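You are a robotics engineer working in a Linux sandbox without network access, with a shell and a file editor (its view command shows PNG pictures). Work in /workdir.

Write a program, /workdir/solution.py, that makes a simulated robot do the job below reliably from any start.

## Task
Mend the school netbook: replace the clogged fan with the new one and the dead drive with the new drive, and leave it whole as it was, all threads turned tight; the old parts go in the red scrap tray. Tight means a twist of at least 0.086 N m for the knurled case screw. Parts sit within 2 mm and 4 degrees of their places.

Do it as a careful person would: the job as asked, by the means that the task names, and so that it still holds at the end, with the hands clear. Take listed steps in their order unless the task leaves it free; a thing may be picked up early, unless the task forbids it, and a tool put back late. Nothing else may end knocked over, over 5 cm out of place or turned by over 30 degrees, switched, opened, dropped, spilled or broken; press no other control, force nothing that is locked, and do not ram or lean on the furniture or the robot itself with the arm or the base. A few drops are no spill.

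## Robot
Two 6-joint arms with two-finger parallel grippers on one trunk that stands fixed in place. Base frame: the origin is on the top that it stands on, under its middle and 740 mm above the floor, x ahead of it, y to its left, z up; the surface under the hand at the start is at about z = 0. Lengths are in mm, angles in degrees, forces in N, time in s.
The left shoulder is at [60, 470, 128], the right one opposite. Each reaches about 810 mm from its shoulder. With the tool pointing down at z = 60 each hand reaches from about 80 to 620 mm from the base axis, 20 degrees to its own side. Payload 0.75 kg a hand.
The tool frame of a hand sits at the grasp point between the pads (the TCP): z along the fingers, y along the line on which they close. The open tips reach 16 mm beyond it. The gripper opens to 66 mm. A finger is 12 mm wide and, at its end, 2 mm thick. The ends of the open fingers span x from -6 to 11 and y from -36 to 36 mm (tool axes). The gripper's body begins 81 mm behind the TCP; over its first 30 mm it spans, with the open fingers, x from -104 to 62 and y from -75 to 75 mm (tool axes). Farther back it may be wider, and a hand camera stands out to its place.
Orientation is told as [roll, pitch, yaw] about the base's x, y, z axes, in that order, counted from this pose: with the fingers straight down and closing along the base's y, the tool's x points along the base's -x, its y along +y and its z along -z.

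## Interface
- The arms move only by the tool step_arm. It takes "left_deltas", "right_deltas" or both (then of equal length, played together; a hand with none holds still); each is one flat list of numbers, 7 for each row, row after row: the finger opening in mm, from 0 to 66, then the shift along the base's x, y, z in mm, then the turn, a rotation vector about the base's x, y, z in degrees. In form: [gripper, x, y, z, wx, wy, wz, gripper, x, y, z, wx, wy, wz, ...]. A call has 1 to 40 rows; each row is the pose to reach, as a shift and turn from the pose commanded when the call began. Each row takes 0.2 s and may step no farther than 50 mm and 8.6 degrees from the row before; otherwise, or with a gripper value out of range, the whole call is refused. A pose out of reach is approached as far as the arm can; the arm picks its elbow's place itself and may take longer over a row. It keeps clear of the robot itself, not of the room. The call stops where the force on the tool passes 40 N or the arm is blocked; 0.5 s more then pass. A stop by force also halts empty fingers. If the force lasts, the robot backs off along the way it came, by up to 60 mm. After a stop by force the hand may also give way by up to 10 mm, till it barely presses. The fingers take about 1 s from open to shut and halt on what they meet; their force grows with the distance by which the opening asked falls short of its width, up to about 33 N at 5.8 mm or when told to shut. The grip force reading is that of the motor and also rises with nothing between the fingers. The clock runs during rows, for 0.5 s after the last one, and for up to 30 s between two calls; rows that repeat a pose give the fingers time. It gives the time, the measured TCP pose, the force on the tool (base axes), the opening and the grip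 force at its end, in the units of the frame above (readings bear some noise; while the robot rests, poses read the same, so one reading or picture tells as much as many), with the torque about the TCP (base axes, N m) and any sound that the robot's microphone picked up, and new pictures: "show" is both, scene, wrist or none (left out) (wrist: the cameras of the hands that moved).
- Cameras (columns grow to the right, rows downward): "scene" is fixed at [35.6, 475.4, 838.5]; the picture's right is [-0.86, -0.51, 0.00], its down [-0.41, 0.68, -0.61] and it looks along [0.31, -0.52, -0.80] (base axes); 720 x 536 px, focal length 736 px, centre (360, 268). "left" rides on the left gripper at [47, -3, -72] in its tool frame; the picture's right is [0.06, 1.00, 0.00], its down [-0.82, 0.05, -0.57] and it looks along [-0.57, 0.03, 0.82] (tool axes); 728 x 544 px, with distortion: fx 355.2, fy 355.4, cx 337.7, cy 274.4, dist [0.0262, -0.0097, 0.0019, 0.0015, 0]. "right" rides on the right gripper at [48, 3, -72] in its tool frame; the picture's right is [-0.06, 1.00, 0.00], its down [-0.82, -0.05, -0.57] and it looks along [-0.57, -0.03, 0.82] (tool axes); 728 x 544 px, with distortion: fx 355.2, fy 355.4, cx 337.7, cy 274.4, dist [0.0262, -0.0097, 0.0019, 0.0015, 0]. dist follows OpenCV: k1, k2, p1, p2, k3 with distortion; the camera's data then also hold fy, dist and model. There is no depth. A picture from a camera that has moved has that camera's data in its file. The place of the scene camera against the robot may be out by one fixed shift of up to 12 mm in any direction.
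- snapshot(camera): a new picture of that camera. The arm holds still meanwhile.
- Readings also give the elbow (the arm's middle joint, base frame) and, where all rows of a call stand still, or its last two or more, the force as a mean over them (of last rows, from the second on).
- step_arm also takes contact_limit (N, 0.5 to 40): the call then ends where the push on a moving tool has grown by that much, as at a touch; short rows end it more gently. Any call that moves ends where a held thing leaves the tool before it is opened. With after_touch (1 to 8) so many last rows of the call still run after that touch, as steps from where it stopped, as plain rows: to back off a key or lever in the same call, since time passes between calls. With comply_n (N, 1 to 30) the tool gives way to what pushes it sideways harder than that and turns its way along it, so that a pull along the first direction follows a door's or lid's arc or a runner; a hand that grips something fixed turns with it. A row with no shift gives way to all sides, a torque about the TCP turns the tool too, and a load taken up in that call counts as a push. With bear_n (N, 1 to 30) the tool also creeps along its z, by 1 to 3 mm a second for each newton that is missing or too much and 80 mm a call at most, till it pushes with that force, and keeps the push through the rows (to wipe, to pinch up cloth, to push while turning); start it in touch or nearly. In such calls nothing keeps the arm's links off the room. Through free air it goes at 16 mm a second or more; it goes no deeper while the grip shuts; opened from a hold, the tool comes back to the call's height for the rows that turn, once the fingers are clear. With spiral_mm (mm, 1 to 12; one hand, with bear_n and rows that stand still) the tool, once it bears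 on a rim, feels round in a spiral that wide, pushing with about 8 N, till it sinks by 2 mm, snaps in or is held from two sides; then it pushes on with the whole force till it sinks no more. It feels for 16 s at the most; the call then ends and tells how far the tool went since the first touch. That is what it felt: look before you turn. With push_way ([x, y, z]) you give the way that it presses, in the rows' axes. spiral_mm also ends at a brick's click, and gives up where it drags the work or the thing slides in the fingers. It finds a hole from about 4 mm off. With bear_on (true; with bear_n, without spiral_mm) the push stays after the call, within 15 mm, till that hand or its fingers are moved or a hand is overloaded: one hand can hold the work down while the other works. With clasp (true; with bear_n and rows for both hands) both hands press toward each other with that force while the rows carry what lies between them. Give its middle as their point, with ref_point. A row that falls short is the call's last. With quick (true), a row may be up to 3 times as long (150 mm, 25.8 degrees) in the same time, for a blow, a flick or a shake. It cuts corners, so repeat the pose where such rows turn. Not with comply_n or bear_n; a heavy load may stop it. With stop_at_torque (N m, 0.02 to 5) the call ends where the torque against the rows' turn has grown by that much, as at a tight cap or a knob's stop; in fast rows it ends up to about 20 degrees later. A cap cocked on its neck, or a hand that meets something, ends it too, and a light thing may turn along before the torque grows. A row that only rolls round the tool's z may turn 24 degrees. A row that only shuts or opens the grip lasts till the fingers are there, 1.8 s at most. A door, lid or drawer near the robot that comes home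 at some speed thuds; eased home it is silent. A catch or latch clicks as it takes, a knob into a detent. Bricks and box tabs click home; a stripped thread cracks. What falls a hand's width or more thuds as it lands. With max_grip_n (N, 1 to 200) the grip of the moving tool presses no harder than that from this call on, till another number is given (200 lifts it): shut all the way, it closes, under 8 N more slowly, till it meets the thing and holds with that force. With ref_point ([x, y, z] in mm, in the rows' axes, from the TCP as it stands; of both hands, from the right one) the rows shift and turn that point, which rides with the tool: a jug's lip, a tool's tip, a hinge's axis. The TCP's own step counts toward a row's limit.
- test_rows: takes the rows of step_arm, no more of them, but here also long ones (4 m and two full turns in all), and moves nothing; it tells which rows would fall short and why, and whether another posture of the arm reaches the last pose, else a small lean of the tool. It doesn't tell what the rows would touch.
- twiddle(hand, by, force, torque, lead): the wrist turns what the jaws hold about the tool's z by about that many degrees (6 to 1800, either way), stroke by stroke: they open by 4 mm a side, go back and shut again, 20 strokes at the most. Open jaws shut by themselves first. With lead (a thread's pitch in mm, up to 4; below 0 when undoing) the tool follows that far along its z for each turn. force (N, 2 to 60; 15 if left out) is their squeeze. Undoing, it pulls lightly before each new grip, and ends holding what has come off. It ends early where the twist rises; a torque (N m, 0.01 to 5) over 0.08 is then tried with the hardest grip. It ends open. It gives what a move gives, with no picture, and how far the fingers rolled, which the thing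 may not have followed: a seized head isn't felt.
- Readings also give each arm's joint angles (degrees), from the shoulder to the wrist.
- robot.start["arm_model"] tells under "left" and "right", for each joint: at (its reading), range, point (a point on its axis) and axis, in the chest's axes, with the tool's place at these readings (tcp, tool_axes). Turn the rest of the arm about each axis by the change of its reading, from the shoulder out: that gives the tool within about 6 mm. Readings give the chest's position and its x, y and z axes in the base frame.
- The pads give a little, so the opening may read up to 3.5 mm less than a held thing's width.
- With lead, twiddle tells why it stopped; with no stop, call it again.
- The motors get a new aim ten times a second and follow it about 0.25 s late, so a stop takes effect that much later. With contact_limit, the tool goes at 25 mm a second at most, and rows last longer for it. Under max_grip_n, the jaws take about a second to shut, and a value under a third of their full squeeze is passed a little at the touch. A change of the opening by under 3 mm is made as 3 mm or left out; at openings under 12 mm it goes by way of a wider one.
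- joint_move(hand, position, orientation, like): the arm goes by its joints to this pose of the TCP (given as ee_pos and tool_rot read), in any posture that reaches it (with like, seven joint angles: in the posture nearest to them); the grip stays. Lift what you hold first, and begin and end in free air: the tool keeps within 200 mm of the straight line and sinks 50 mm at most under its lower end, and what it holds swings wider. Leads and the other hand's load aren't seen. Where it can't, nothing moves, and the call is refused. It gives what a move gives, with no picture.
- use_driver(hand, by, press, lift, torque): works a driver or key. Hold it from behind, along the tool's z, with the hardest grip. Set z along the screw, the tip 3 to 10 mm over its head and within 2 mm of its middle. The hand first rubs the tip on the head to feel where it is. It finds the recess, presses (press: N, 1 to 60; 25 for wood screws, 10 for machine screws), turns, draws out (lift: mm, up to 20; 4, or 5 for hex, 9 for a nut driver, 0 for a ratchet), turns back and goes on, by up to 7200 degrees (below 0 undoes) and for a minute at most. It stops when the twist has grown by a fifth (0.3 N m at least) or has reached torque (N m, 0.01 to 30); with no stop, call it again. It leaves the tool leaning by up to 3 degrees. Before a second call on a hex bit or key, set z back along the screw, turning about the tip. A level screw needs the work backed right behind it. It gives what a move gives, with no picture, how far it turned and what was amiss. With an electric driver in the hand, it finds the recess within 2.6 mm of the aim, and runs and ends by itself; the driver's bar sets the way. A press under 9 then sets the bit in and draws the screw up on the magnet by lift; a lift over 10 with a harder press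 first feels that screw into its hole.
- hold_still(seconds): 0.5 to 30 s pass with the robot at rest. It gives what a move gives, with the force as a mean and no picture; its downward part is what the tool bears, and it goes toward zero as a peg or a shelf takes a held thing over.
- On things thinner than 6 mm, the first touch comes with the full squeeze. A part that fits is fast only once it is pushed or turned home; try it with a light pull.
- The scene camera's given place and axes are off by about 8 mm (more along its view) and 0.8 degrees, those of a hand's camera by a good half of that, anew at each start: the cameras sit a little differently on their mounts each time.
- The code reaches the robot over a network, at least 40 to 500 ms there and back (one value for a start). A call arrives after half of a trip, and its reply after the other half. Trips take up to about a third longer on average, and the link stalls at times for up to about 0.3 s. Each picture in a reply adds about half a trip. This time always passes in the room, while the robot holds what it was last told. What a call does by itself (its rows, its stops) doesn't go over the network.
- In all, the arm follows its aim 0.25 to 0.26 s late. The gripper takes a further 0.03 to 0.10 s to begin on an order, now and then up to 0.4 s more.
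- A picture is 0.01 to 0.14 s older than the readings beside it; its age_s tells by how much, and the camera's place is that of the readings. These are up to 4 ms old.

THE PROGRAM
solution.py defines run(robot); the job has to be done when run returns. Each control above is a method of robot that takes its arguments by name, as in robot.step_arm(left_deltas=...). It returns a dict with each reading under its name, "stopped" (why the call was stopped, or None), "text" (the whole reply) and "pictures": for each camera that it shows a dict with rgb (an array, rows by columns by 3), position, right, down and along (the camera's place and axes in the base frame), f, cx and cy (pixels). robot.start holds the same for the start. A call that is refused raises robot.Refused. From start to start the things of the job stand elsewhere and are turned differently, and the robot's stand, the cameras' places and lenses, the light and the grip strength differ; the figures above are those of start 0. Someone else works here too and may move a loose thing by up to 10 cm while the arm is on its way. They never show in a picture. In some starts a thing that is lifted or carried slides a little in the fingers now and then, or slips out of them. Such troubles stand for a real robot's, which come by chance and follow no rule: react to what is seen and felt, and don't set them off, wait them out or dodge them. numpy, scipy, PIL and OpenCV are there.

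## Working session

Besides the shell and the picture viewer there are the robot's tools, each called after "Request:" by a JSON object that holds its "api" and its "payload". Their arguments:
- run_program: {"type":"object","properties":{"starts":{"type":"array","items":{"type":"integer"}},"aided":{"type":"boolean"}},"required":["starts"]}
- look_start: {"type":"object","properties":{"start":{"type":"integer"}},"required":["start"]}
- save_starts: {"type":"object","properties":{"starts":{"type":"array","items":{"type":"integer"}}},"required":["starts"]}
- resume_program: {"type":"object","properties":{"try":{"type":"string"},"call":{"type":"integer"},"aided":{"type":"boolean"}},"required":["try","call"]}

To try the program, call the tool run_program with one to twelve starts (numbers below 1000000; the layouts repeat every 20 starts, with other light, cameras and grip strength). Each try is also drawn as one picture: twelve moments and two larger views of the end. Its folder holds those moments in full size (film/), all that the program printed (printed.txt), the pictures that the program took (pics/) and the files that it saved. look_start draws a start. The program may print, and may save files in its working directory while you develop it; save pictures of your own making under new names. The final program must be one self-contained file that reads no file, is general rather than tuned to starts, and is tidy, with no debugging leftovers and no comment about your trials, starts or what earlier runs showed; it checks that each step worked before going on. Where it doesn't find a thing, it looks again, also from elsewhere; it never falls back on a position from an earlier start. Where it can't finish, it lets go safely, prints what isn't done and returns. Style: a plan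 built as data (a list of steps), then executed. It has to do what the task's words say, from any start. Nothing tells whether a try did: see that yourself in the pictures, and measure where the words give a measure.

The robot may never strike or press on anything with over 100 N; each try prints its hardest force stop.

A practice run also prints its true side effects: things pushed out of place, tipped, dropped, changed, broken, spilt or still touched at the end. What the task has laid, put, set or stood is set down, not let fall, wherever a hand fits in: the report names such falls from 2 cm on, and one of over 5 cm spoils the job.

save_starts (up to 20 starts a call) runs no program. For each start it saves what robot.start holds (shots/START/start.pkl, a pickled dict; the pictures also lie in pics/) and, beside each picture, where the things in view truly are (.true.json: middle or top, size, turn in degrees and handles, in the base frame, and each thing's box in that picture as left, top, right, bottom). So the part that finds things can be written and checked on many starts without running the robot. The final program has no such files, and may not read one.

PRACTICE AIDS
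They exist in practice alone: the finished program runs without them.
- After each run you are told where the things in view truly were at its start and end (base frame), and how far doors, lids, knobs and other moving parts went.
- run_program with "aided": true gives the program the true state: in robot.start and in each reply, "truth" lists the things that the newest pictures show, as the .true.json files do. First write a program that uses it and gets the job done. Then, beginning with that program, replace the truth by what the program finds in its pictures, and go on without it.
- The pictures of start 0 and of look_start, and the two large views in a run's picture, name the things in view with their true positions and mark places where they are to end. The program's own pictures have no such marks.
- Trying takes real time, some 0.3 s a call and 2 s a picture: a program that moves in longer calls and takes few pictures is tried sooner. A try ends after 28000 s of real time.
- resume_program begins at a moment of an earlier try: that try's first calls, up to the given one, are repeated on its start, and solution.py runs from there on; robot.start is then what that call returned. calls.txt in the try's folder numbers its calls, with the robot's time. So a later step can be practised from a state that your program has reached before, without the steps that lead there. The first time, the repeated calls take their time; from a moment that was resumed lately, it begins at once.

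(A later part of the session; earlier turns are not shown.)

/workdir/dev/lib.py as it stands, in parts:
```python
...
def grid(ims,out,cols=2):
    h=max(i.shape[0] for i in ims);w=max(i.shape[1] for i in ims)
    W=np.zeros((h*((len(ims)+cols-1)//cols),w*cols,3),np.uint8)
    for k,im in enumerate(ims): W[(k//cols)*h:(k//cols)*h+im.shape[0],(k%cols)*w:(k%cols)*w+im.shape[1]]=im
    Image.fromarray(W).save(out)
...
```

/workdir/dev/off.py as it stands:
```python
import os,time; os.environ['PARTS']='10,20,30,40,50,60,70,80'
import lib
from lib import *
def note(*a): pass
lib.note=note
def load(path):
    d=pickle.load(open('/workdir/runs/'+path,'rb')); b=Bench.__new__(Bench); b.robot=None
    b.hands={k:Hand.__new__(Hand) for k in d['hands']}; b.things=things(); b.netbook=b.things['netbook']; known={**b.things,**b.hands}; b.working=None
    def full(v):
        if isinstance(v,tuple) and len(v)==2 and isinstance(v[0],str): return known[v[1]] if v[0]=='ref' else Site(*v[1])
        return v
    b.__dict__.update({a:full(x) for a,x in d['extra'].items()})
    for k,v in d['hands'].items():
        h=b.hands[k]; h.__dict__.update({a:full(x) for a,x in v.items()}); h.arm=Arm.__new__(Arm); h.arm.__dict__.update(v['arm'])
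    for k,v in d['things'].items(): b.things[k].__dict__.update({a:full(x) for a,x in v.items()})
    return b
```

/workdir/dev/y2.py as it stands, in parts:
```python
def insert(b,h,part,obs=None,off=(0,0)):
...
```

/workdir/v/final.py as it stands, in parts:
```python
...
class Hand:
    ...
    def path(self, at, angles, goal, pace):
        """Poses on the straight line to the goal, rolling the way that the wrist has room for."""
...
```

```bash
cd /workdir && cat src/60_bench.py; cat src/05_head.py
```

```text
# ---------------------------------------------------------------- looking

class Bench:
    """The two hands, the things, and the pictures that tie them together."""

    def __init__(self, robot):
        self.robot = robot
        self.hands = {name: Hand(robot, name) for name in ("left", "right")}
        self.things = things()
        self.netbook = self.things["netbook"]
        self.scene_base = None
        self.working = None

    def where(self, site):
        return self.things[site.base].at @ site.place

    def showing(self, group, view, frame):
        """The samples of these things, in the given frame, that nothing hides from the view's camera."""
        eye = view.camera[:3, 3]
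        outline = np.vstack([placed(thing.at, thing.seen_from(moved(inv(thing.at), eye))) for thing in group])
        bodies = [(thing.at, body) for thing in self.things.values() for body in thing.bodies]
        bodies += [(hand.at, body) for hand in self.hands.values() if hand is not view.hand
                   for body in gripper_bodies(hand.width)]
        hidden = np.any([behind(eye, outline[:, :3], *body) for body in bodies], axis=0)
        return placed(inv(frame), outline[~hidden])

    def with_riders(self, thing):
        return [other for other in self.things.values() if thing in (other, other.holder)]

    def fit_landmarks(self, view, cov):
        """Lays the board and the netbook on a view whose camera has this covariance in the bench frame."""
        netbook = self.showing(self.with_riders(self.netbook), view, np.eye(4))
        netbook[:, 7] += 0.15
        outline = np.vstack([self.showing([self.things["board"]], view, np.eye(4)), netbook])
        return Fit(view, outline, inv(view.camera), cov)

    def picture(self, camera):
        return View(self.robot.snapshot(camera=camera)["pictures"][camera])

    def sight_board(self, camera):
        """Where the board lies in the robot's base frame, by what is told of one camera; or None."""
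        view, fits = self.picture(camera), []
        view.hand = self.hands.get(camera)
        if view.hand:
            view.hidden = finger_mask(view, inv(view.hand.mount), view.hand.width)
        slant = 3.0 if view.hand else 0.8
        lies = [turn((0, 0, yaw)) for yaw in range(-45, 46, 3)]
        for guess in candidates(view, view.told, BOARD[BOARD[:, 6] == BLUE], (330, 0, 0), 220, lies, 4, 3.0):
            view.camera = inv(guess) @ view.told
            fits.append(self.fit_landmarks(view, spread((8, 8, 10), (slant, slant, 1.5))))
        fit = max(fits, key=Fit.merit)
        note("board", None, None, camera, round(fit.share, 2), len(fit.agreeing), to_twist(view.told @ fit.at))
        return view.told @ fit.at if fit.share > (0.7 if view.hand else 0.35) else None

    def find_board(self):
        """Tells the arms roughly where the board is, by the median of all cameras that show it."""
        sightings = {camera: self.sight_board(camera) for camera in ("scene", *self.hands)}
        places = [(*at[:2, 3], 0, heading(at)) for at in sightings.values() if at is not None]
        if not places:
            return False
        board = flat(*np.median(places, axis=0))
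        self.scene_base = inv(board if sightings["scene"] is None else sightings["scene"])
        for hand in self.hands.values():
            hand.arm.begin(inv(board))
        return True

    def scene(self):
        view = self.picture("scene")
        view.hand, view.camera = None, self.scene_base @ view.told
        return view

    def view(self, hand):
        """A picture by this hand, from which the hand learns where it truly is."""
        view = self.picture(hand.name)
        view.hidden = finger_mask(view, inv(hand.mount), hand.width)
        view.hand, view.camera = hand, hand.at @ hand.mount
        fit = self.fit_landmarks(view, carried(2 * hand.arm.doubt(hand.angles) + spread(0.3, 0.1), hand.at))
        view.fixed = fit.share > 0.55 and len(fit.agreeing) > 20
        if view.fixed:
            seen = inv(fit.at) @ inv(hand.mount)
            hand.arm.learn(hand.angles, seen, adjoint(seen).T @ fit.information @ adjoint(seen))
            view.camera = hand.at @ hand.mount
        return view

    def fit(self, view, thing, cov):
        """Lays a thing, with what rides on it, on a view; cov is that of its pose in its own frame."""
        return Fit(view, self.showing(self.with_riders(thing), view, thing.at), inv(view.camera) @ thing.at, cov)

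    def sight(self, view, thing, cov):
        """Corrects a thing's place from a view. Tells whether it was seen."""
        fit = self.fit(view, thing, cov)
        seen = thing.matches(view, fit)
        if seen:
            thing.put(view.camera @ fit.at, thing.holder)
        return seen

    def ground(self, points, without, margin=0.0):
        """The height of what lies under these points, or within a margin of them, but for one thing."""
        heights = np.zeros(len(points))
        for thing in self.things.values():
            for body in thing.bodies * (thing is not without):
                corners = moved(thing.at, cloud([body], np.inf))
                low, high = corners.min(0), corners.max(0)
                over = np.all((points[:, :2] > low[:2] - margin) & (points[:, :2] < high[:2] + margin), axis=1)
                heights[over] = np.maximum(heights[over], high[2])
        return heights

    def screw_guesses(self, view, screw, centre, radius):
        """The screws' sites round a centre, and for each way to lie the poses there that meet the most edges."""
        grey = cv2.GaussianBlur(paled(view.smooth), (0, 0), 2.0)
        slope = np.dstack(np.gradient(grey)[::-1]) / (grey[..., None] + 25)
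        slope /= np.linalg.norm(slope, axis=2, keepdims=True) + 0.02
        to_camera = inv(view.camera)

        def best(spots, lie):
            at = to_camera @ pose(spots.mean(0)) @ lie
            outline = screw.seen_from(inv(at)[:3, 3])
            pixels = view.project(moved(to_camera, spots[:, None] + moved(lie, outline[:, :3])))
            response = (view.sample(pixels, slope) * across(view, outline, at)[1]).sum(-1) * view.clear(pixels)
            kinds = outline[:, 6]
            score = np.select([kinds == KNURL, kinds == LIGHT], [-response, response], np.abs(response) - 0.2).mean(1)
            return -score.max(), pose(spots[score.argmax()]) @ lie

        tiles = []
        for offset in itertools.product(range(-radius, radius + 15, 30), repeat=2):
            spots = centre[:2] + offset + list(itertools.product(range(-14, 15, 2), repeat=2))
            spots = np.c_[spots, self.ground(spots, screw)]
            local = moved(to_camera, spots)
            tiles.append(spots[view.clear(view.project(local)) & (local[:, 2] > 40)])
        sites = [self.where(site) for name, site in SITES.items() if name.endswith(("hole", "holder"))]
        guesses = [at for at in sites if np.abs(at[:2, 3] - centre[:2]).max() < radius + 15]
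        for angle, height in LIES.items():
            lies = [tipped((0, 0, height), yaw, angle) for yaw in range(0, 360, 20 if angle % 180 else 360)]
            found = [each for spots in tiles if len(spots)
                     for each in sorted((best(spots, lie) for lie in lies), key=itemgetter(0))[:2]]
            guesses += [at for _, at in sorted(found, key=itemgetter(0))[:7]]
        return guesses

    def likely_fits(self, view, thing, centre, radius):
        """Fits of a thing's outline round a centre: from many guesses, and once more from the best of them."""
        def fit(at):
            outline = thing.seen_from(moved(inv(at), view.camera[:3, 3]))
            return Fit(view, outline, inv(view.camera) @ at, self.along_sight(view, at, depth) + thing.fallen)

        if isinstance(thing, Screw):
            depth, guesses = 2, self.screw_guesses(view, thing, centre, radius)
        else:
            depth, guesses = 9, [at for level in (0, 15, 30, 45) for at in
                                 candidates(view, view.camera, thing.outline, (*centre[:2], level), radius, thing.lies)]
        fits = sorted(map(fit, guesses), key=Fit.merit, reverse=True)
        if not isinstance(thing, Screw):
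            fits += [fit(view.camera @ each.at) for each in fits[:5]]
        return sorted(fits, key=Fit.merit, reverse=True)

    def recognise(self, view, thing, centre, radius):
        """Looks for a thing anywhere round a centre, however it is turned. Tells whether it was found."""
        eye, finds = view.camera[:3, 3], []
        twins = [other for other in self.things.values() if other.bodies is thing.bodies and other is not thing]
        for fit in self.likely_fits(view, thing, centre, radius):
            at = view.camera @ fit.at
            sight = moved(at @ inv(thing.at), thing.middle) - eye
            sight /= np.linalg.norm(sight)
            taken = any(np.linalg.norm(np.cross(sight, twin.middle - eye)) < 12 for twin in twins)
            taken |= sum(thing.alike(at, lead) for lead in thing.leads) > 1
            enough = fit.share > thing.sure and len(fit.agreeing) > thing.least * fit.samples
            if enough and thing.matches(view, fit) and not taken and -6 < at[2, 3] < 75:
                finds.append(at)
        if finds:
            thing.put(thing.likeliest(finds), None)
        return bool(finds)

    @staticmethod
    def along_sight(view, at, deviation):
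        """Covariance of a pose whose distance from the camera is in doubt."""
        way = np.r_[moved(inv(at), view.camera[:3, 3]), 0, 0, 0]
        return np.outer(way, way) * deviation ** 2 / (way @ way)

    def look(self, hand):
        """A view by this hand, with the netbook's place in its cleats brought up to date."""
        view = self.view(hand)
        fit = self.fit(view, self.netbook, NUDGED)
        if fit.share > 0.6 and len(fit.agreeing) > 60 and hand.load is not self.things["cover"]:
            self.netbook.place = view.camera @ fit.at
        return view


NUDGED = spread((0.6, 0.6, 0.001), (0.001, 0.001, 0.25))
RESTING = spread((2.5, 2.5, 0.6), (0.4, 0.4, 2.5))
GRIPPED = spread((0.3, 1.0, 0.6), (0.5, 0.3, 0.25))
RISEN = spread((0.5, 0.5, 3.0), 0.5)
LEANING = spread(0.3, (7, 7, 0.1))
STILL = spread(0.1, 0.1)
SLID = spread((0.3, 1.2, 3.0), (4.0, 0.4, 0.25))
FALLEN = spread(2.5, (4, 4, 3))
LET_GO = spread((2, 2, 1.5), 1.5)
"""Mends the school netbook: takes it apart, scraps the old fan and drive, fits the new ones and closes it again.

The outlines of the things are fitted to the cameras' pictures. That tells where the things lie and, as the
joints' readings are coarse, where the hands truly are. PLAN, at the end, lists the steps. Each step checks its
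result and is tried again if it went wrong; a thing that isn't where it should be is searched for.
"""
```

```bash
cd /workdir && python3 dev/fin.py && mkdir -p keep && cp solution.py keep/final_046.py && grep -n "truth\|note(" solution.py | head; md5sum solution.py
```

```text
1916 lines; long: []
unused top: []
unused methods: []
unused attrs: ['__doc__']
unused in seen_from ['eye']
unused in matches ['view']
b99b4ef271428eff8be8d13c25aca364  solution.py
```

Request:
{"api": "run_program", "payload": {"starts": [200,201,202,203,204,205,206,207,208,209,210,211]}}

```text
start 200: the program ran to its end; ended at 269 s after 186 calls; force stops 7, the hardest at 45 N; side effects: none; picture: runs/046_start200/film.png
truly, at the start (base frame, mm): new fan middle [410.0, -195.0, 25.0], turned -90.0 degrees; new drive middle [410.0, -300.0, 24.0], turned -90.0 degrees; service cover middle [322.0, 5.0, 54.0], turned -90.0 degrees; knurled case screw middle [277.0, 108.0, 52.0], turned -90.0 degrees; knurled case screw middle [277.0, -98.0, 52.0], turned -90.0 degrees; long-life battery middle [407.0, 5.0, 47.0], turned -90.0 degrees; clogged fan middle [320.0, 55.0, 41.0], turned -90.0 degrees; scrap tray top [390.0, 265.0, 16.0], turned -90.0 degrees; red scrap tray middle [390.0, 265.0, 23.0], turned -90.0 degrees; school netbook middle [345.0, 5.0, 33.0], turned -90.0 degrees; blue work board middle [340.0, 5.0, 11.0], turned -90.0 degrees; netbook leaflet middle [604.0, 41.0, 133.0], turned -90.0 degrees
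truly, at the end (base frame, mm): new fan middle [410.0, -196.0, 25.0], turned -90.0 degrees; new drive middle [410.0, -301.0, 24.0], turned -90.0 degrees; service cover middle [322.0, 4.0, 54.0], turned -90.0 degrees; knurled case screw middle [278.0, 107.0, 52.0], turned -90.0 degrees; knurled case screw middle [278.0, -99.0, 52.0], turned -90.0 degrees; long-life battery middle [408.0, 4.0, 47.0], turned -90.0 degrees; clogged fan middle [321.0, 54.0, 41.0], turned -90.0 degrees; red scrap tray middle [390.0, 264.0, 23.0], turned -90.0 degrees; school netbook middle [346.0, 4.0, 33.0], turned -90.0 degrees; blue work board middle [340.0, 5.0, 11.0], turned -90.0 degrees; netbook leaflet middle [604.0, 41.0, 133.0], turned -90.0 degrees
take the battery out: the left hand doesn't get down on the netbook
take the battery out: the left hand doesn't get down on the netbook
take the battery out: the left hand doesn't get down on the netbook
take the battery out: the left hand doesn't get down on the netbook
take the battery out: the left hand doesn't get down on the netbook
take the battery out: the left hand doesn't get down on the netbook
take the battery out: the left hand doesn't get down on the netbook
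take the battery out: the left hand doesn't get down on the netbook
Not done: take the battery out; undo the right screw; undo the left screw; stand the left screw in a holder; stand the right screw in a holder; lay the cover aside; scrap the clogged fan; fit the new fan; scrap the dead drive; fit the new drive; put the cover on; start the right screw; start the left screw; tighten the left screw; tighten the right screw; put the battery in; check the work; take the hands away

start 201: the program ran to its end; ended at 1513 s after 935 calls; force stops 0; side effects: none; picture: runs/046_start201/film.png
truly, at the start (base frame, mm): new fan middle [360.0, -195.0, 25.0], turned -90.0 degrees; new drive middle [360.0, -300.0, 24.0], turned -90.0 degrees; service cover middle [272.0, 5.0, 54.0], turned -90.0 degrees; knurled case screw middle [227.0, 108.0, 52.0], turned -90.0 degrees; knurled case screw middle [227.0, -98.0, 52.0], turned -90.0 degrees; long-life battery middle [357.0, 5.0, 47.0], turned -90.0 degrees; clogged fan middle [270.0, 55.0, 41.0], turned -90.0 degrees; scrap tray top [340.0, 265.0, 16.0], turned -90.0 degrees; school netbook middle [295.0, 5.0, 33.0], turned -90.0 degrees; blue work board middle [290.0, 5.0, 11.0], turned -90.0 degrees; red scrap tray middle [340.0, 265.0, 23.0], turned -90.0 degrees; netbook leaflet middle [562.0, -1.0, 133.0], turned -91.0 degrees
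truly, at the end (base frame, mm): new fan middle [271.0, 55.0, 41.0], turned -90.0 degrees; service cover middle [272.0, 5.0, 54.0], turned -90.0 degrees; knurled case screw middle [228.0, 108.0, 52.0], turned 33.0 degrees; knurled case screw middle [228.0, -98.0, 52.0], turned -69.0 degrees; long-life battery middle [358.0, 5.0, 47.0], turned -90.0 degrees; clogged fan middle [340.0, 306.0, 21.0], turned -90.0 degrees; dead drive middle [340.0, 233.0, 20.0], turned -90.0 degrees; scrap tray top [340.0, 265.0, 16.0], turned -90.0 degrees; red scrap tray middle [340.0, 265.0, 23.0], turned -90.0 degrees; school netbook middle [296.0, 5.0, 33.0], turned -90.0 degrees; blue work board middle [290.0, 5.0, 11.0], turned -90.0 degrees; netbook leaflet middle [562.0, -1.0, 133.0], turned -91.0 degrees
start the right screw: the right screw isn't seen at its site
The netbook is mended.

start 202: the program ran to its end; ended at 1207 s after 848 calls; force stops 0; side effects: none; picture: runs/046_start202/film.png
truly, at the start (base frame, mm): new fan middle [410.0, -245.0, 25.0], turned -90.0 degrees; new drive middle [410.0, -350.0, 24.0], turned -90.0 degrees; service cover middle [322.0, -45.0, 54.0], turned -90.0 degrees; knurled case screw middle [277.0, 58.0, 52.0], turned -90.0 degrees; knurled case screw middle [277.0, -148.0, 52.0], turned -90.0 degrees; long-life battery middle [407.0, -45.0, 47.0], turned -90.0 degrees; clogged fan middle [320.0, 5.0, 41.0], turned -90.0 degrees; scrap tray top [390.0, 215.0, 16.0], turned -90.0 degrees; school netbook middle [345.0, -45.0, 33.0], turned -90.0 degrees; blue work board middle [340.0, -45.0, 11.0], turned -90.0 degrees; red scrap tray middle [390.0, 215.0, 23.0], turned -90.0 degrees; netbook leaflet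 middle [612.0, -9.0, 133.0], turned -89.0 degrees
truly, at the end (base frame, mm): service cover middle [322.0, -46.0, 54.0], turned -91.0 degrees; knurled case screw middle [278.0, 59.0, 52.0], turned 38.0 degrees; knurled case screw middle [276.0, -147.0, 52.0], turned 37.0 degrees; long-life battery middle [407.0, -46.0, 47.0], turned -91.0 degrees; clogged fan middle [388.0, 257.0, 21.0], turned -90.0 degrees; dead drive middle [392.0, 181.0, 20.0], turned -90.0 degrees; scrap tray top [390.0, 215.0, 16.0], turned -90.0 degrees; red scrap tray middle [390.0, 215.0, 23.0], turned -90.0 degrees; school netbook middle [345.0, -45.0, 33.0], turned -91.0 degrees; blue work board middle [340.0, -45.0, 11.0], turned -90.0 degrees; netbook leaflet middle [612.0, -9.0, 133.0], turned -89.0 degrees
The netbook is mended.

start 203: the program ran to its end; ended at 1442 s after 821 calls; force stops 0; side effects: none; picture: runs/046_start203/film.png
truly, at the start (base frame, mm): new fan middle [410.0, -245.0, 25.0], turned -90.0 degrees; new drive middle [410.0, -350.0, 24.0], turned -90.0 degrees; service cover middle [321.0, -45.0, 54.0], turned -90.0 degrees; knurled case screw middle [277.0, 58.0, 52.0], turned -90.0 degrees; knurled case screw middle [277.0, -148.0, 52.0], turned -90.0 degrees; long-life battery middle [407.0, -45.0, 47.0], turned -90.0 degrees; clogged fan middle [320.0, 5.0, 41.0], turned -90.0 degrees; scrap tray top [390.0, 215.0, 16.0], turned -90.0 degrees; school netbook middle [345.0, -45.0, 33.0], turned -90.0 degrees; red scrap tray middle [390.0, 215.0, 23.0], turned -90.0 degrees; blue work board middle [340.0, -45.0, 11.0], turned -90.0 degrees; netbook leaflet middle [610.0, -70.0, 133.0], turned -90.0 degrees
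truly, at the end (base frame, mm): new fan middle [320.0, 6.0, 41.0], turned -90.0 degrees; service cover middle [321.0, -44.0, 54.0], turned -90.0 degrees; knurled case screw middle [277.0, 59.0, 52.0], turned 37.0 degrees; knurled case screw middle [277.0, -147.0, 52.0], turned 33.0 degrees; long-life battery middle [407.0, -44.0, 47.0], turned -90.0 degrees; clogged fan middle [391.0, 256.0, 21.0], turned -90.0 degrees; dead drive middle [390.0, 183.0, 20.0], turned -90.0 degrees; scrap tray top [390.0, 215.0, 16.0], turned -90.0 degrees; red scrap tray middle [390.0, 215.0, 23.0], turned -90.0 degrees; school netbook middle [345.0, -44.0, 33.0], turned -90.0 degrees; blue work board middle [340.0, -45.0, 11.0], turned -90.0 degrees; netbook leaflet middle [610.0, -70.0, 133.0], turned -90.0 degrees
The netbook is mended.

start 204: the program ran to its end; ended at 1259 s after 841 calls; force stops 0; side effects: none; picture: runs/046_start204/film.png
truly, at the start (base frame, mm): new fan middle [410.0, -245.0, 25.0], turned -90.0 degrees; new drive middle [410.0, -350.0, 24.0], turned -90.0 degrees; service cover middle [322.0, -45.0, 54.0], turned -90.0 degrees; knurled case screw middle [277.0, 58.0, 52.0], turned -90.0 degrees; knurled case screw middle [277.0, -148.0, 52.0], turned -90.0 degrees; long-life battery middle [407.0, -45.0, 47.0], turned -90.0 degrees; clogged fan middle [320.0, 5.0, 41.0], turned -90.0 degrees; scrap tray top [390.0, 215.0, 16.0], turned -90.0 degrees; red scrap tray middle [390.0, 215.0, 23.0], turned -90.0 degrees; school netbook middle [345.0, -45.0, 33.0], turned -90.0 degrees; blue work board middle [340.0, -45.0, 11.0], turned -90.0 degrees; netbook leaflet middle [610.0, -45.0, 133.0], turned -92.0 degrees
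truly, at the end (base frame, mm): new fan middle [320.0, 6.0, 41.0], turned -90.0 degrees; service cover middle [321.0, -44.0, 54.0], turned -90.0 degrees; knurled case screw middle [277.0, 59.0, 52.0], turned 33.0 degrees; knurled case screw middle [276.0, -147.0, 52.0], turned 21.0 degrees; long-life battery middle [407.0, -44.0, 47.0], turned -90.0 degrees; clogged fan middle [389.0, 256.0, 21.0], turned -90.0 degrees; dead drive middle [390.0, 181.0, 20.0], turned -90.0 degrees; scrap tray top [390.0, 215.0, 16.0], turned -90.0 degrees; red scrap tray middle [390.0, 215.0, 23.0], turned -90.0 degrees; school netbook middle [345.0, -44.0, 33.0], turned -90.0 degrees; blue work board middle [340.0, -45.0, 11.0], turned -90.0 degrees; netbook leaflet middle [610.0, -45.0, 133.0], turned -92.0 degrees
The netbook is mended.

start 205: the program ran to its end; ended at 1332 s after 809 calls; force stops 0; side effects: none; picture: runs/046_start205/film.png
truly, at the start (base frame, mm): new fan middle [410.0, -245.0, 25.0], turned -90.0 degrees; new drive middle [410.0, -350.0, 24.0], turned -90.0 degrees; service cover middle [321.0, -45.0, 54.0], turned -90.0 degrees; knurled case screw middle [277.0, 58.0, 52.0], turned -90.0 degrees; knurled case screw middle [277.0, -148.0, 52.0], turned -90.0 degrees; long-life battery middle [407.0, -45.0, 47.0], turned -90.0 degrees; clogged fan middle [320.0, 5.0, 41.0], turned -90.0 degrees; scrap tray top [390.0, 215.0, 16.0], turned -90.0 degrees; red scrap tray middle [390.0, 215.0, 23.0], turned -90.0 degrees; school netbook middle [345.0, -45.0, 33.0], turned -90.0 degrees; blue work board middle [340.0, -45.0, 11.0], turned -90.0 degrees; netbook leaflet middle [610.0, -42.0, 133.0], turned -88.0 degrees
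truly, at the end (base frame, mm): new fan middle [320.0, 6.0, 41.0], turned -90.0 degrees; service cover middle [321.0, -44.0, 54.0], turned -90.0 degrees; knurled case screw middle [277.0, 59.0, 52.0], turned 13.0 degrees; knurled case screw middle [276.0, -147.0, 52.0], turned 11.0 degrees; long-life battery middle [407.0, -45.0, 47.0], turned -90.0 degrees; clogged fan middle [390.0, 257.0, 21.0], turned -90.0 degrees; dead drive middle [390.0, 183.0, 20.0], turned -90.0 degrees; scrap tray top [390.0, 215.0, 16.0], turned -90.0 degrees; red scrap tray middle [390.0, 215.0, 23.0], turned -90.0 degrees; school netbook middle [345.0, -44.0, 33.0], turned -90.0 degrees; blue work board middle [340.0, -45.0, 11.0], turned -90.0 degrees; netbook leaflet middle [610.0, -42.0, 133.0], turned -88.0 degrees
lay the cover aside: the cover slipped out of the right hand
The netbook is mended.

start 206: the program ran to its end; ended at 1189 s after 823 calls; force stops 0; side effects: none; picture: runs/046_start206/film.png
truly, at the start (base frame, mm): new fan middle [410.0, -245.0, 25.0], turned -90.0 degrees; new drive middle [410.0, -350.0, 24.0], turned -90.0 degrees; service cover middle [321.0, -45.0, 54.0], turned -90.0 degrees; knurled case screw middle [277.0, 58.0, 52.0], turned -90.0 degrees; knurled case screw middle [277.0, -148.0, 52.0], turned -90.0 degrees; long-life battery middle [407.0, -45.0, 47.0], turned -90.0 degrees; clogged fan middle [320.0, 5.0, 41.0], turned -90.0 degrees; scrap tray top [390.0, 215.0, 16.0], turned -90.0 degrees; red scrap tray middle [390.0, 215.0, 23.0], turned -90.0 degrees; school netbook middle [345.0, -45.0, 33.0], turned -90.0 degrees; blue work board middle [340.0, -45.0, 11.0], turned -90.0 degrees; netbook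 leaflet middle [607.0, -57.0, 133.0], turned -89.0 degrees
truly, at the end (base frame, mm): service cover middle [321.0, -45.0, 54.0], turned -90.0 degrees; knurled case screw middle [277.0, -149.0, 52.0], turned 34.0 degrees; long-life battery middle [407.0, -45.0, 47.0], turned -90.0 degrees; clogged fan middle [390.0, 257.0, 21.0], turned -90.0 degrees; dead drive middle [391.0, 183.0, 20.0], turned -90.0 degrees; scrap tray top [390.0, 215.0, 16.0], turned -90.0 degrees; red scrap tray middle [390.0, 215.0, 23.0], turned -90.0 degrees; school netbook middle [345.0, -45.0, 33.0], turned -90.0 degrees; blue work board middle [340.0, -45.0, 11.0], turned -90.0 degrees; netbook leaflet middle [607.0, -57.0, 133.0], turned -89.0 degrees
The netbook is mended.

start 207: the program ran to its end; ended at 1392 s after 826 calls; force stops 0; side effects: none; picture: runs/046_start207/film.png
truly, at the start (base frame, mm): new fan middle [410.0, -245.0, 25.0], turned -90.0 degrees; new drive middle [410.0, -350.0, 24.0], turned -90.0 degrees; service cover middle [321.0, -45.0, 54.0], turned -90.0 degrees; knurled case screw middle [277.0, 58.0, 52.0], turned -90.0 degrees; knurled case screw middle [277.0, -148.0, 52.0], turned -90.0 degrees; long-life battery middle [407.0, -45.0, 47.0], turned -90.0 degrees; clogged fan middle [320.0, 5.0, 41.0], turned -90.0 degrees; scrap tray top [390.0, 215.0, 16.0], turned -90.0 degrees; school netbook middle [345.0, -45.0, 33.0], turned -90.0 degrees; red scrap tray middle [390.0, 215.0, 23.0], turned -90.0 degrees; blue work board middle [340.0, -45.0, 11.0], turned -90.0 degrees; netbook leaflet middle [608.0, -60.0, 133.0], turned -89.0 degrees
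truly, at the end (base frame, mm): new fan middle [320.0, 6.0, 41.0], turned -90.0 degrees; service cover middle [321.0, -44.0, 54.0], turned -90.0 degrees; knurled case screw middle [277.0, 59.0, 52.0], turned -18.0 degrees; knurled case screw middle [277.0, -147.0, 52.0], turned 35.0 degrees; long-life battery middle [407.0, -44.0, 47.0], turned -90.0 degrees; clogged fan middle [390.0, 257.0, 21.0], turned -90.0 degrees; dead drive middle [391.0, 182.0, 20.0], turned -90.0 degrees; scrap tray top [391.0, 215.0, 16.0], turned -90.0 degrees; red scrap tray middle [391.0, 215.0, 23.0], turned -90.0 degrees; school netbook middle [345.0, -44.0, 33.0], turned -90.0 degrees; blue work board middle [340.0, -45.0, 11.0], turned -90.0 degrees; netbook leaflet middle [608.0, -60.0, 133.0], turned -89.0 degrees
The netbook is mended.

start 208: the program ran to its end; ended at 1379 s after 840 calls; force stops 0; side effects: none; picture: runs/046_start208/film.png
truly, at the start (base frame, mm): new fan middle [410.0, -195.0, 25.0], turned -90.0 degrees; new drive middle [410.0, -300.0, 24.0], turned -90.0 degrees; service cover middle [322.0, 5.0, 54.0], turned -90.0 degrees; knurled case screw middle [277.0, 108.0, 52.0], turned -90.0 degrees; knurled case screw middle [277.0, -98.0, 52.0], turned -90.0 degrees; long-life battery middle [407.0, 5.0, 47.0], turned -90.0 degrees; clogged fan middle [320.0, 55.0, 41.0], turned -90.0 degrees; scrap tray top [390.0, 265.0, 16.0], turned -90.0 degrees; school netbook middle [345.0, 5.0, 33.0], turned -90.0 degrees; blue work board middle [340.0, 5.0, 11.0], turned -90.0 degrees; red scrap tray middle [390.0, 265.0, 23.0], turned -90.0 degrees; netbook leaflet middle [605.0, 5.0, 133.0], turned -90.0 degrees
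truly, at the end (base frame, mm): new fan middle [320.0, 56.0, 41.0], turned -90.0 degrees; service cover middle [321.0, 6.0, 54.0], turned -90.0 degrees; knurled case screw middle [277.0, 109.0, 52.0], turned 43.0 degrees; knurled case screw middle [277.0, -97.0, 52.0], turned 47.0 degrees; long-life battery middle [407.0, 6.0, 47.0], turned -90.0 degrees; clogged fan middle [388.0, 308.0, 21.0], turned -90.0 degrees; dead drive middle [389.0, 234.0, 20.0], turned -90.0 degrees; scrap tray top [390.0, 265.0, 16.0], turned -90.0 degrees; red scrap tray middle [390.0, 265.0, 23.0], turned -90.0 degrees; school netbook middle [345.0, 6.0, 33.0], turned -90.0 degrees; blue work board middle [340.0, 5.0, 11.0], turned -90.0 degrees; netbook leaflet middle [605.0, 5.0, 133.0], turned -90.0 degrees
put the battery in: the battery isn't where it was
The netbook is mended.

start 209: the program ran to its end; ended at 1289 s after 814 calls; force stops 0; side effects: none; picture: runs/046_start209/film.png
truly, at the start (base frame, mm): new fan middle [410.0, -245.0, 25.0], turned -90.0 degrees; new drive middle [410.0, -350.0, 24.0], turned -90.0 degrees; service cover middle [321.0, -45.0, 54.0], turned -90.0 degrees; knurled case screw middle [277.0, 58.0, 52.0], turned -90.0 degrees; knurled case screw middle [277.0, -148.0, 52.0], turned -90.0 degrees; long-life battery middle [407.0, -45.0, 47.0], turned -90.0 degrees; clogged fan middle [320.0, 5.0, 41.0], turned -90.0 degrees; scrap tray top [390.0, 215.0, 16.0], turned -90.0 degrees; school netbook middle [345.0, -45.0, 33.0], turned -90.0 degrees; red scrap tray middle [390.0, 215.0, 23.0], turned -90.0 degrees; blue work board middle [340.0, -45.0, 11.0], turned -90.0 degrees; netbook leaflet middle [610.0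, -30.0, 133.0], turned -90.0 degrees
truly, at the end (base frame, mm): new fan middle [319.0, 6.0, 41.0], turned -90.0 degrees; service cover middle [321.0, -44.0, 54.0], turned -90.0 degrees; knurled case screw middle [277.0, 59.0, 52.0], turned 44.0 degrees; knurled case screw middle [276.0, -147.0, 52.0], turned 21.0 degrees; long-life battery middle [407.0, -45.0, 47.0], turned -90.0 degrees; clogged fan middle [390.0, 257.0, 21.0], turned -90.0 degrees; dead drive middle [390.0, 184.0, 20.0], turned -90.0 degrees; scrap tray top [390.0, 215.0, 16.0], turned -90.0 degrees; red scrap tray middle [390.0, 215.0, 23.0], turned -90.0 degrees; school netbook middle [344.0, -45.0, 33.0], turned -90.0 degrees; blue work board middle [340.0, -45.0, 11.0], turned -90.0 degrees; netbook leaflet middle [610.0, -30.0, 133.0], turned -90.0 degrees
The netbook is mended.

start 210: the program ran to its end; ended at 1849 s after 728 calls; force stops 0; side effects: none; picture: runs/046_start210/film.png
truly, at the start (base frame, mm): new fan middle [410.0, -245.0, 25.0], turned -90.0 degrees; new drive middle [410.0, -350.0, 24.0], turned -90.0 degrees; service cover middle [322.0, -45.0, 54.0], turned -90.0 degrees; knurled case screw middle [277.0, 58.0, 52.0], turned -90.0 degrees; knurled case screw middle [277.0, -148.0, 52.0], turned -90.0 degrees; long-life battery middle [407.0, -45.0, 47.0], turned -90.0 degrees; clogged fan middle [320.0, 5.0, 41.0], turned -90.0 degrees; scrap tray top [390.0, 215.0, 16.0], turned -90.0 degrees; school netbook middle [345.0, -45.0, 33.0], turned -90.0 degrees; blue work board middle [340.0, -45.0, 11.0], turned -90.0 degrees; red scrap tray middle [390.0, 215.0, 23.0], turned -90.0 degrees; netbook leaflet middle [607.0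, -31.0, 133.0], turned -89.0 degrees
truly, at the end (base frame, mm): new fan middle [410.0, -245.0, 25.0], turned -90.0 degrees; new drive middle [410.0, -350.0, 24.0], turned -90.0 degrees; service cover middle [322.0, -44.0, 54.0], turned -90.0 degrees; knurled case screw middle [277.0, 59.0, 52.0], turned -90.0 degrees; knurled case screw middle [277.0, -147.0, 56.0], turned 55.0 degrees; long-life battery middle [116.0, -169.0, 15.0], turned -70.0 degrees; clogged fan middle [320.0, 6.0, 41.0], turned -90.0 degrees; scrap tray top [390.0, 215.0, 16.0], turned -90.0 degrees; red scrap tray middle [390.0, 215.0, 23.0], turned -90.0 degrees; school netbook middle [345.0, -44.0, 33.0], turned -90.0 degrees; blue work board middle [340.0, -45.0, 11.0], turned -90.0 degrees; netbook leaflet middle [607.0, -31.0, 133.0], turned -89.0 degrees
undo the left screw: the left screw isn't seen
undo the left screw: the left screw isn't found
undo the left screw: the left screw isn't found
undo the left screw: the left screw isn't where it was
undo the left screw: the left screw isn't where it was
undo the left screw: the left screw isn't where it was
stand the left screw in a holder: the left screw isn't where it was
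stand the left screw in a holder: the left screw isn't where it was
stand the left screw in a holder: the left screw isn't where it was
stand the left screw in a holder: the left screw isn't found
stand the left screw in a holder: the left screw isn't where it was
stand the left screw in a holder: the left screw isn't where it was
stand the left screw in a holder: the left screw isn't where it was
stand the left screw in a holder: the left screw isn't where it was
Not done: stand the left screw in a holder; stand the right screw in a holder; lay the cover aside; scrap the clogged fan; fit the new fan; scrap the dead drive; fit the new drive; put the cover on; start the right screw; start the left screw; tighten the left screw; tighten the right screw; put the battery in; check the work; take the hands away

start 211: the program ran to its end; ended at 1356 s after 843 calls; force stops 0; side effects: none; picture: runs/046_start211/film.png
truly, at the start (base frame, mm): new fan middle [410.0, -245.0, 25.0], turned -90.0 degrees; new drive middle [410.0, -350.0, 24.0], turned -90.0 degrees; service cover middle [321.0, -45.0, 54.0], turned -90.0 degrees; knurled case screw middle [277.0, 58.0, 52.0], turned -90.0 degrees; knurled case screw middle [277.0, -148.0, 52.0], turned -90.0 degrees; long-life battery middle [407.0, -45.0, 47.0], turned -90.0 degrees; clogged fan middle [320.0, 5.0, 41.0], turned -90.0 degrees; scrap tray top [390.0, 215.0, 16.0], turned -90.0 degrees; red scrap tray middle [390.0, 215.0, 23.0], turned -90.0 degrees; school netbook middle [345.0, -45.0, 33.0], turned -90.0 degrees; blue work board middle [340.0, -45.0, 11.0], turned -90.0 degrees; netbook leaflet middle [611.0, -88.0, 133.0], turned -89.0 degrees
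truly, at the end (base frame, mm): new fan middle [320.0, 4.0, 41.0], turned -89.0 degrees; service cover middle [322.0, -46.0, 54.0], turned -90.0 degrees; knurled case screw middle [277.0, 57.0, 52.0], turned 38.0 degrees; knurled case screw middle [278.0, -149.0, 52.0], turned 37.0 degrees; long-life battery middle [408.0, -45.0, 47.0], turned -90.0 degrees; clogged fan middle [390.0, 258.0, 21.0], turned -90.0 degrees; dead drive middle [390.0, 182.0, 20.0], turned -90.0 degrees; scrap tray top [390.0, 215.0, 16.0], turned -90.0 degrees; red scrap tray middle [390.0, 215.0, 23.0], turned -90.0 degrees; school netbook middle [345.0, -45.0, 33.0], turned -90.0 degrees; blue work board middle [340.0, -45.0, 11.0], turned -90.0 degrees; netbook leaflet middle [611.0, -88.0, 133.0], turned -89.0 degrees
The netbook is mended.
```

View /workdir/runs/046_start200/film.png

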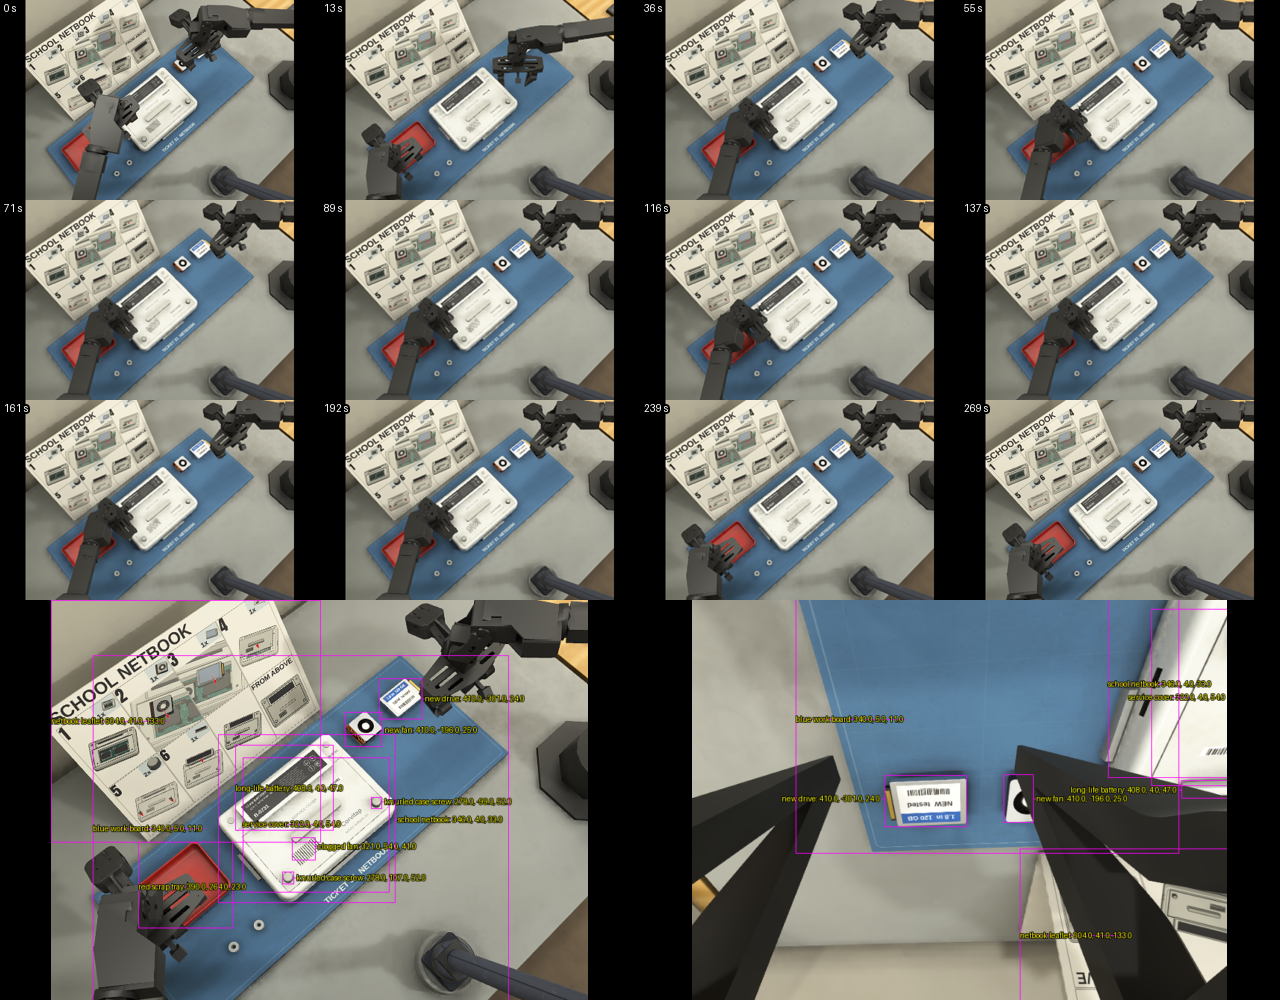

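```bash
cd /workdir; ls runs/046_start200 runs/046_start200/pics | head -50; cat dev/lg.py; cat dev/m.py; cat dev/h.py | head -120
```

```text
runs/046_start200:
calls.txt
film
film.png
pics
printed.txt
solution.py

runs/046_start200/pics:
000_left.json
000_left.png
000_right.json
000_right.png
000_scene.json
000_scene.png
001_scene.json
001_scene.png
002_left.json
002_left.png
003_right.json
003_right.png
004_left.json
004_left.png
007_left.json
007_left.png
009_left.json
009_left.png
010_right.json
010_right.png
013_right.json
013_right.png
015_right.json
015_right.png
019_left.json
019_left.png
047_left.json
047_left.png
074_left.json
074_left.png
099_left.json
099_left.png
126_left.json
126_left.png
153_left.json
153_left.png
176_left.json
176_left.png
200_left.json
200_left.png
from off import *
run,a,b,h=sys.argv[1],int(sys.argv[2]),int(sys.argv[3]),sys.argv[4]
L=pickle.load(open(f'runs/{run}/log.pkl','rb')); np.set_printoptions(precision=1,floatmode='fixed')
for i in range(a,b+1):
    n,k,r=L[i]
    if n!='step_arm': print(i,n); continue
    d=np.reshape(k.get(h+'_deltas',np.zeros(7)),(-1,7))
    print(i,len(d),d[-1],'>',np.array(r[h+'_ee_pos']),np.array(r[h+'_tool_rot']),'F',np.array(r[h+'_ft_force']).round().astype(int),'Tz',r[h+'_torque'][2],r[h+'_width'],r[h+'_gripper_force'],k.get('stop_at_torque',''),(r['stopped'] or '')[:40])
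import sys; sys.path.insert(0,'/workdir/dev')
from lib import *
ims=[]
for a in sys.argv[2:]:
    run,idx=a.split(':'); S=pickle.load(open(f'/workdir/runs/{run}/shots.pkl','rb'))
    for i in map(int,idx.split(',')):
        im=np.ascontiguousarray(shot(S[i])['rgb'][::-1,::-1,:3]); im=cv2.resize(im,None,fx=.7,fy=.7,interpolation=cv2.INTER_AREA); cv2.putText(im,f"{run[-2:]} {i} {S[i]['tag']}",(5,15),0,.5,(255,255,0)); ims.append(im)
grid(ims,'/workdir/v/a.png',int(sys.argv[1]))


import pickle, time, os, copy, sys
np.set_printoptions(precision=1,suppress=True,linewidth=190,floatmode='fixed')
OUT=open('notes.txt','w',buffering=1)
def say(*w): print(*w,file=OUT)
class Rec:
    def __init__(s,r): s.r=r; s.start=r.start; s.Refused=r.Refused; s.log=[('start',{},r.start)]; s.n0=0; s.last=r.start; s.truth={}; s.grab(r.start)
    def grab(s,rep):
        if 't' in rep and 'left_ee_pos' in rep: s.last=rep
        s.screws=[t for t in rep.get('truth',[]) if 'screw' in t['name']]
        for t in rep.get('truth',[]):
            if 'centre' in t:
                old=s.truth.get(t['name'])
                if old and t['name'] in('new fan','new drive','red scrap tray') and np.linalg.norm(np.subtract(old['centre'],t['centre']))>6 and BENCH and all(h.load is None or h.load.name!=t['name'] for h in BENCH.hands.values()): say(f'   MOVED [{s.n}]',t['name'],old['centre'],old['yaw'],'->',t['centre'],t['yaw'],t['tilt'])
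                s.truth[t['name']]=t
    def __getattr__(s,n):
        def f(**kw):
            rep=getattr(s.r,n)(**kw); s.log.append((n,kw,{a:b for a,b in rep.items() if a!='pictures'})); s.grab(rep); s.pic=rep.get('pictures')
            if rep.get('heard') or rep.get('stopped'): say(f'   !! [{s.n}]',rep.get('heard'),(rep.get('stopped') or '')[:90])
            return rep
        return f
    @property
    def n(s): return s.n0+len(s.log)-1
REC=None; SHOTS=[]; BENCH=None
TN={'cover':'service cover','battery':'long-life battery','netbook':'school netbook','tray':'red scrap tray'}
def truth(p):
    t=REC.truth.get(TN.get(p.name,p.name)); b=REC.truth.get('blue work board')
    if not b: return ''
    o=np.array([b['centre'][0]+5,b['centre'][1],0])
    if 'screw' in p.name: t=min(REC.screws,key=lambda t:np.linalg.norm(t['centre']-o-p.at[:3,3]),default=None)
    return '' if not t else f"T{(t['centre']-o).astype(int).tolist()}y{t['yaw']+90:.0f}t{t['tilt']}".replace(', ',',')
def note(tag,hand=None,part=None,*rest):
    if tag=='LAST': return
    w=[f'[{REC.n}]',tag]
    if hand: w+=[hand.name[0].upper()+str(hand.width)]
    if part: w+=[part.name,to_twist(part.at),truth(part)]
    say(*w,*rest)
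_view=Bench.view
def view(s,hand):
    before=hand.at
    v=_view(s,hand); picture=REC.pic[hand.name]; d=np.linalg.norm(hand.at[:3,3]-before[:3,3])
    if not v.fixed: say(f'   no fix #{len(SHOTS)}')
    elif d>1.5 and len(SHOTS)>5: say(f'   jump #{len(SHOTS)} {d:.1f}')
    p=dict(picture); p['rgb']=cv2.imencode('.jpg',np.asarray(p['rgb']),[1,95])[1]
    SHOTS.append(dict(pic=p,cam=v.camera,h=hand.name,tag=str(REC.n),tool=hand.at,mount=hand.mount,width=hand.width,things={k:t.at for k,t in s.things.items()},holders={k:t.holder and t.holder.name for k,t in s.things.items()},doubt=hand.arm.doubt(hand.angles),hands={k:h.at for k,h in s.hands.items()}))
    return v
Bench.view=view
_drag=Hand.drag; _play=Hand.play
def drag(s,goal,way,most,*a,**k):
    tr=[]
    def play(c,**o):
        r=_play(s,c,**o); m=s.miss(goal); tr.append(f'{m[2]:.1f}/{s.push(shifted(goal,z=100*way)):.0f}' +(f'({m[0]:.1f},{m[1]:.1f})' if VERB else '')); return r
    s.play=play
    try: return _drag(s,goal,way,most,*a,**k)
    finally: del s.play; say('     drag',*tr)
Hand.drag=drag; VERB=False
def checkpoint(b,name):
    r=b.robot; b.robot=None
    for h in b.hands.values(): h.robot=None; h.reply={k:v for k,v in h.reply.items() if k!='pictures'}
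    def plain(o):
        if isinstance(o,(Thing,Hand)): return ('ref',o.name)
        if isinstance(o,Site): return ('site',tuple(o))
        return o
    d=dict(n=REC.n,truth=REC.truth,hands={k:{a:(v.__dict__ if a=='arm' else plain(v)) for a,v in h.__dict__.items()} for k,h in b.hands.items()},
      things={k:{a:plain(v) for a,v in t.__dict__.items() if a not in('looks','bodies','width','grip_height','opening','height')} for k,t in b.things.items()},extra={k:plain(v) for k,v in b.__dict__.items() if k not in('robot','hands','things','netbook')})
    os.makedirs('cp',exist_ok=True); pickle.dump(d,open(f'cp/{name}.pkl','wb')); b.robot=r
    for h in b.hands.values(): h.robot=r
def restore(path):
    d=pickle.load(open(path,'rb')); b=Bench.__new__(Bench); b.robot=REC; REC.n0=d['n']; REC.truth={**d['truth'],**REC.truth}
    b.hands={k:Hand.__new__(Hand) for k in d['hands']}; b.things=things(); b.netbook=b.things['netbook']; known={**b.things,**b.hands}; b.working=None
    def full(v):
        if isinstance(v,tuple) and len(v)==2 and isinstance(v[0],str): return known[v[1]] if v[0]=='ref' else Site(*v[1])
        return v
    b.__dict__.update({a:full(x) for a,x in d['extra'].items()})
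    for k,v in d['hands'].items():
        h=b.hands[k]; h.__dict__.update({a:full(x) for a,x in v.items()}); h.arm=Arm.__new__(Arm); h.arm.__dict__.update(v['arm']); h.robot=REC; h.reply=REC.start; h.__dict__.setdefault('snapped',False)
    for k,v in d['things'].items(): b.things[k].__dict__.update({a:full(x) for a,x in v.items()})
    return b
def begin(robot,path=None):
    global REC,BENCH
    REC=Rec(robot); BENCH=restore('/workdir/runs/'+path) if path else Bench(REC); return BENCH
def end():
    pickle.dump(SHOTS,open('shots.pkl','wb')); pickle.dump([(n,k,{a:b for a,b in r.items() if a!='pictures'}) for n,k,r in REC.log],open('log.pkl','wb'))
_perform=perform; _print=print
def print(*w,**k):
    _print(*w,**k)
    if 'file' not in k:
        _print('>>',*w,file=OUT); e=sys.exc_info()[1]
        if e is not None and not isinstance(e,Trouble):
            import traceback; traceback.print_exc(file=OUT); traceback.print_exc(file=sys.stdout)
STEP=[0]
def perform(b,*step):
    checkpoint(b,STEP[0]); say(f'== {STEP[0]} {step[0]} call {REC.n} t={REC.last["t"]}'); STEP[0]+=1
    return _perform(b,*step)
_run=run; _Bench=Bench; RESUME=None
def run(robot):
    global Bench,PLAN
    b=begin(robot,RESUME and f'{RESUME[0]}/cp/{RESUME[1]}.pkl')
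    if RESUME: STEP[0]=RESUME[1]; PLAN=PLAN[RESUME[1]:RESUME[2] if len(RESUME)>2 else None]
    class Bench(_Bench):
        def __new__(c,r): return b
    try: _run(REC)
    finally: end()
```

```bash
cd /workdir && cat > dev/m3p.py <<'E'
import sys; sys.path.insert(0,'/workdir/dev')
from lib import *
ims=[]
for a in sys.argv[2:]:
    run,idx=a.split(':')
    import glob
    for i in idx.split(','):
        f=glob.glob(f'/workdir/runs/{run}/pics/{int(i):03d}_*.png')[0]
        im=np.ascontiguousarray(cv2.imread(f)[:,:,::-1]); im=cv2.resize(im,None,fx=.7,fy=.7,interpolation=cv2.INTER_AREA); cv2.putText(im,f.split('/')[-1],(5,15),0,.5,(255,255,0)); ims.append(im)
grid(ims,'/workdir/v/a.png',int(sys.argv[1]))
E
python3 dev/m3p.py 3 046_start200:1,2,4,7,9,19; head -60 runs/046_start200/calls.txt | tr '\n' ';'; cat mk.sh dev/none.py
```

```text
1 0.2 s snapshot;2 0.8 s snapshot;3 1.5 s snapshot;4 2.2 s snapshot;5 5.6 s step_arm;6 5.8 s snapshot;7 9.0 s step_arm;8 9.2 s snapshot;9 9.5 s snapshot;10 12.9 s step_arm;11 13.1 s snapshot;12 16.3 s step_arm;13 16.5 s snapshot;14 18.5 s step_arm;15 23.0 s step_arm;16 23.1 s snapshot;17 25.1 s step_arm;18 26.3 s step_arm;19 27.4 s step_arm;20 28.4 s step_arm;21 29.5 s step_arm;22 30.6 s step_arm;23 31.6 s step_arm;24 32.6 s step_arm;25 33.7 s step_arm;26 34.8 s step_arm;27 35.8 s step_arm;28 36.9 s step_arm;29 37.9 s step_arm;30 39.2 s step_arm;31 40.3 s step_arm;32 41.4 s step_arm;33 42.6 s step_arm;34 44.5 s step_arm;35 49.0 s step_arm;36 50.2 s step_arm;37 54.6 s step_arm;38 54.8 s snapshot;39 57.0 s step_arm;40 58.1 s step_arm;41 59.1 s step_arm;42 60.2 s step_arm;43 61.3 s step_arm;44 62.3 s step_arm;45 63.4 s step_arm;46 64.5 s step_arm;47 65.5 s step_arm;48 66.7 s step_arm;49 67.8 s step_arm;50 68.8 s step_arm;51 69.9 s step_arm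;52 71.0 s step_arm;53 71.8 s step_arm;54 73.1 s step_arm;55 74.3 s step_arm;56 76.2 s step_arm;57 80.7 s step_arm;58 81.7 s step_arm;59 86.2 s step_arm;60 86.3 s snapshot;#!/bin/bash
cd /workdir; cat src/*.py dev/h.py $1 > solution.py; python3 -c "import ast;ast.parse(open('solution.py').read())"
```

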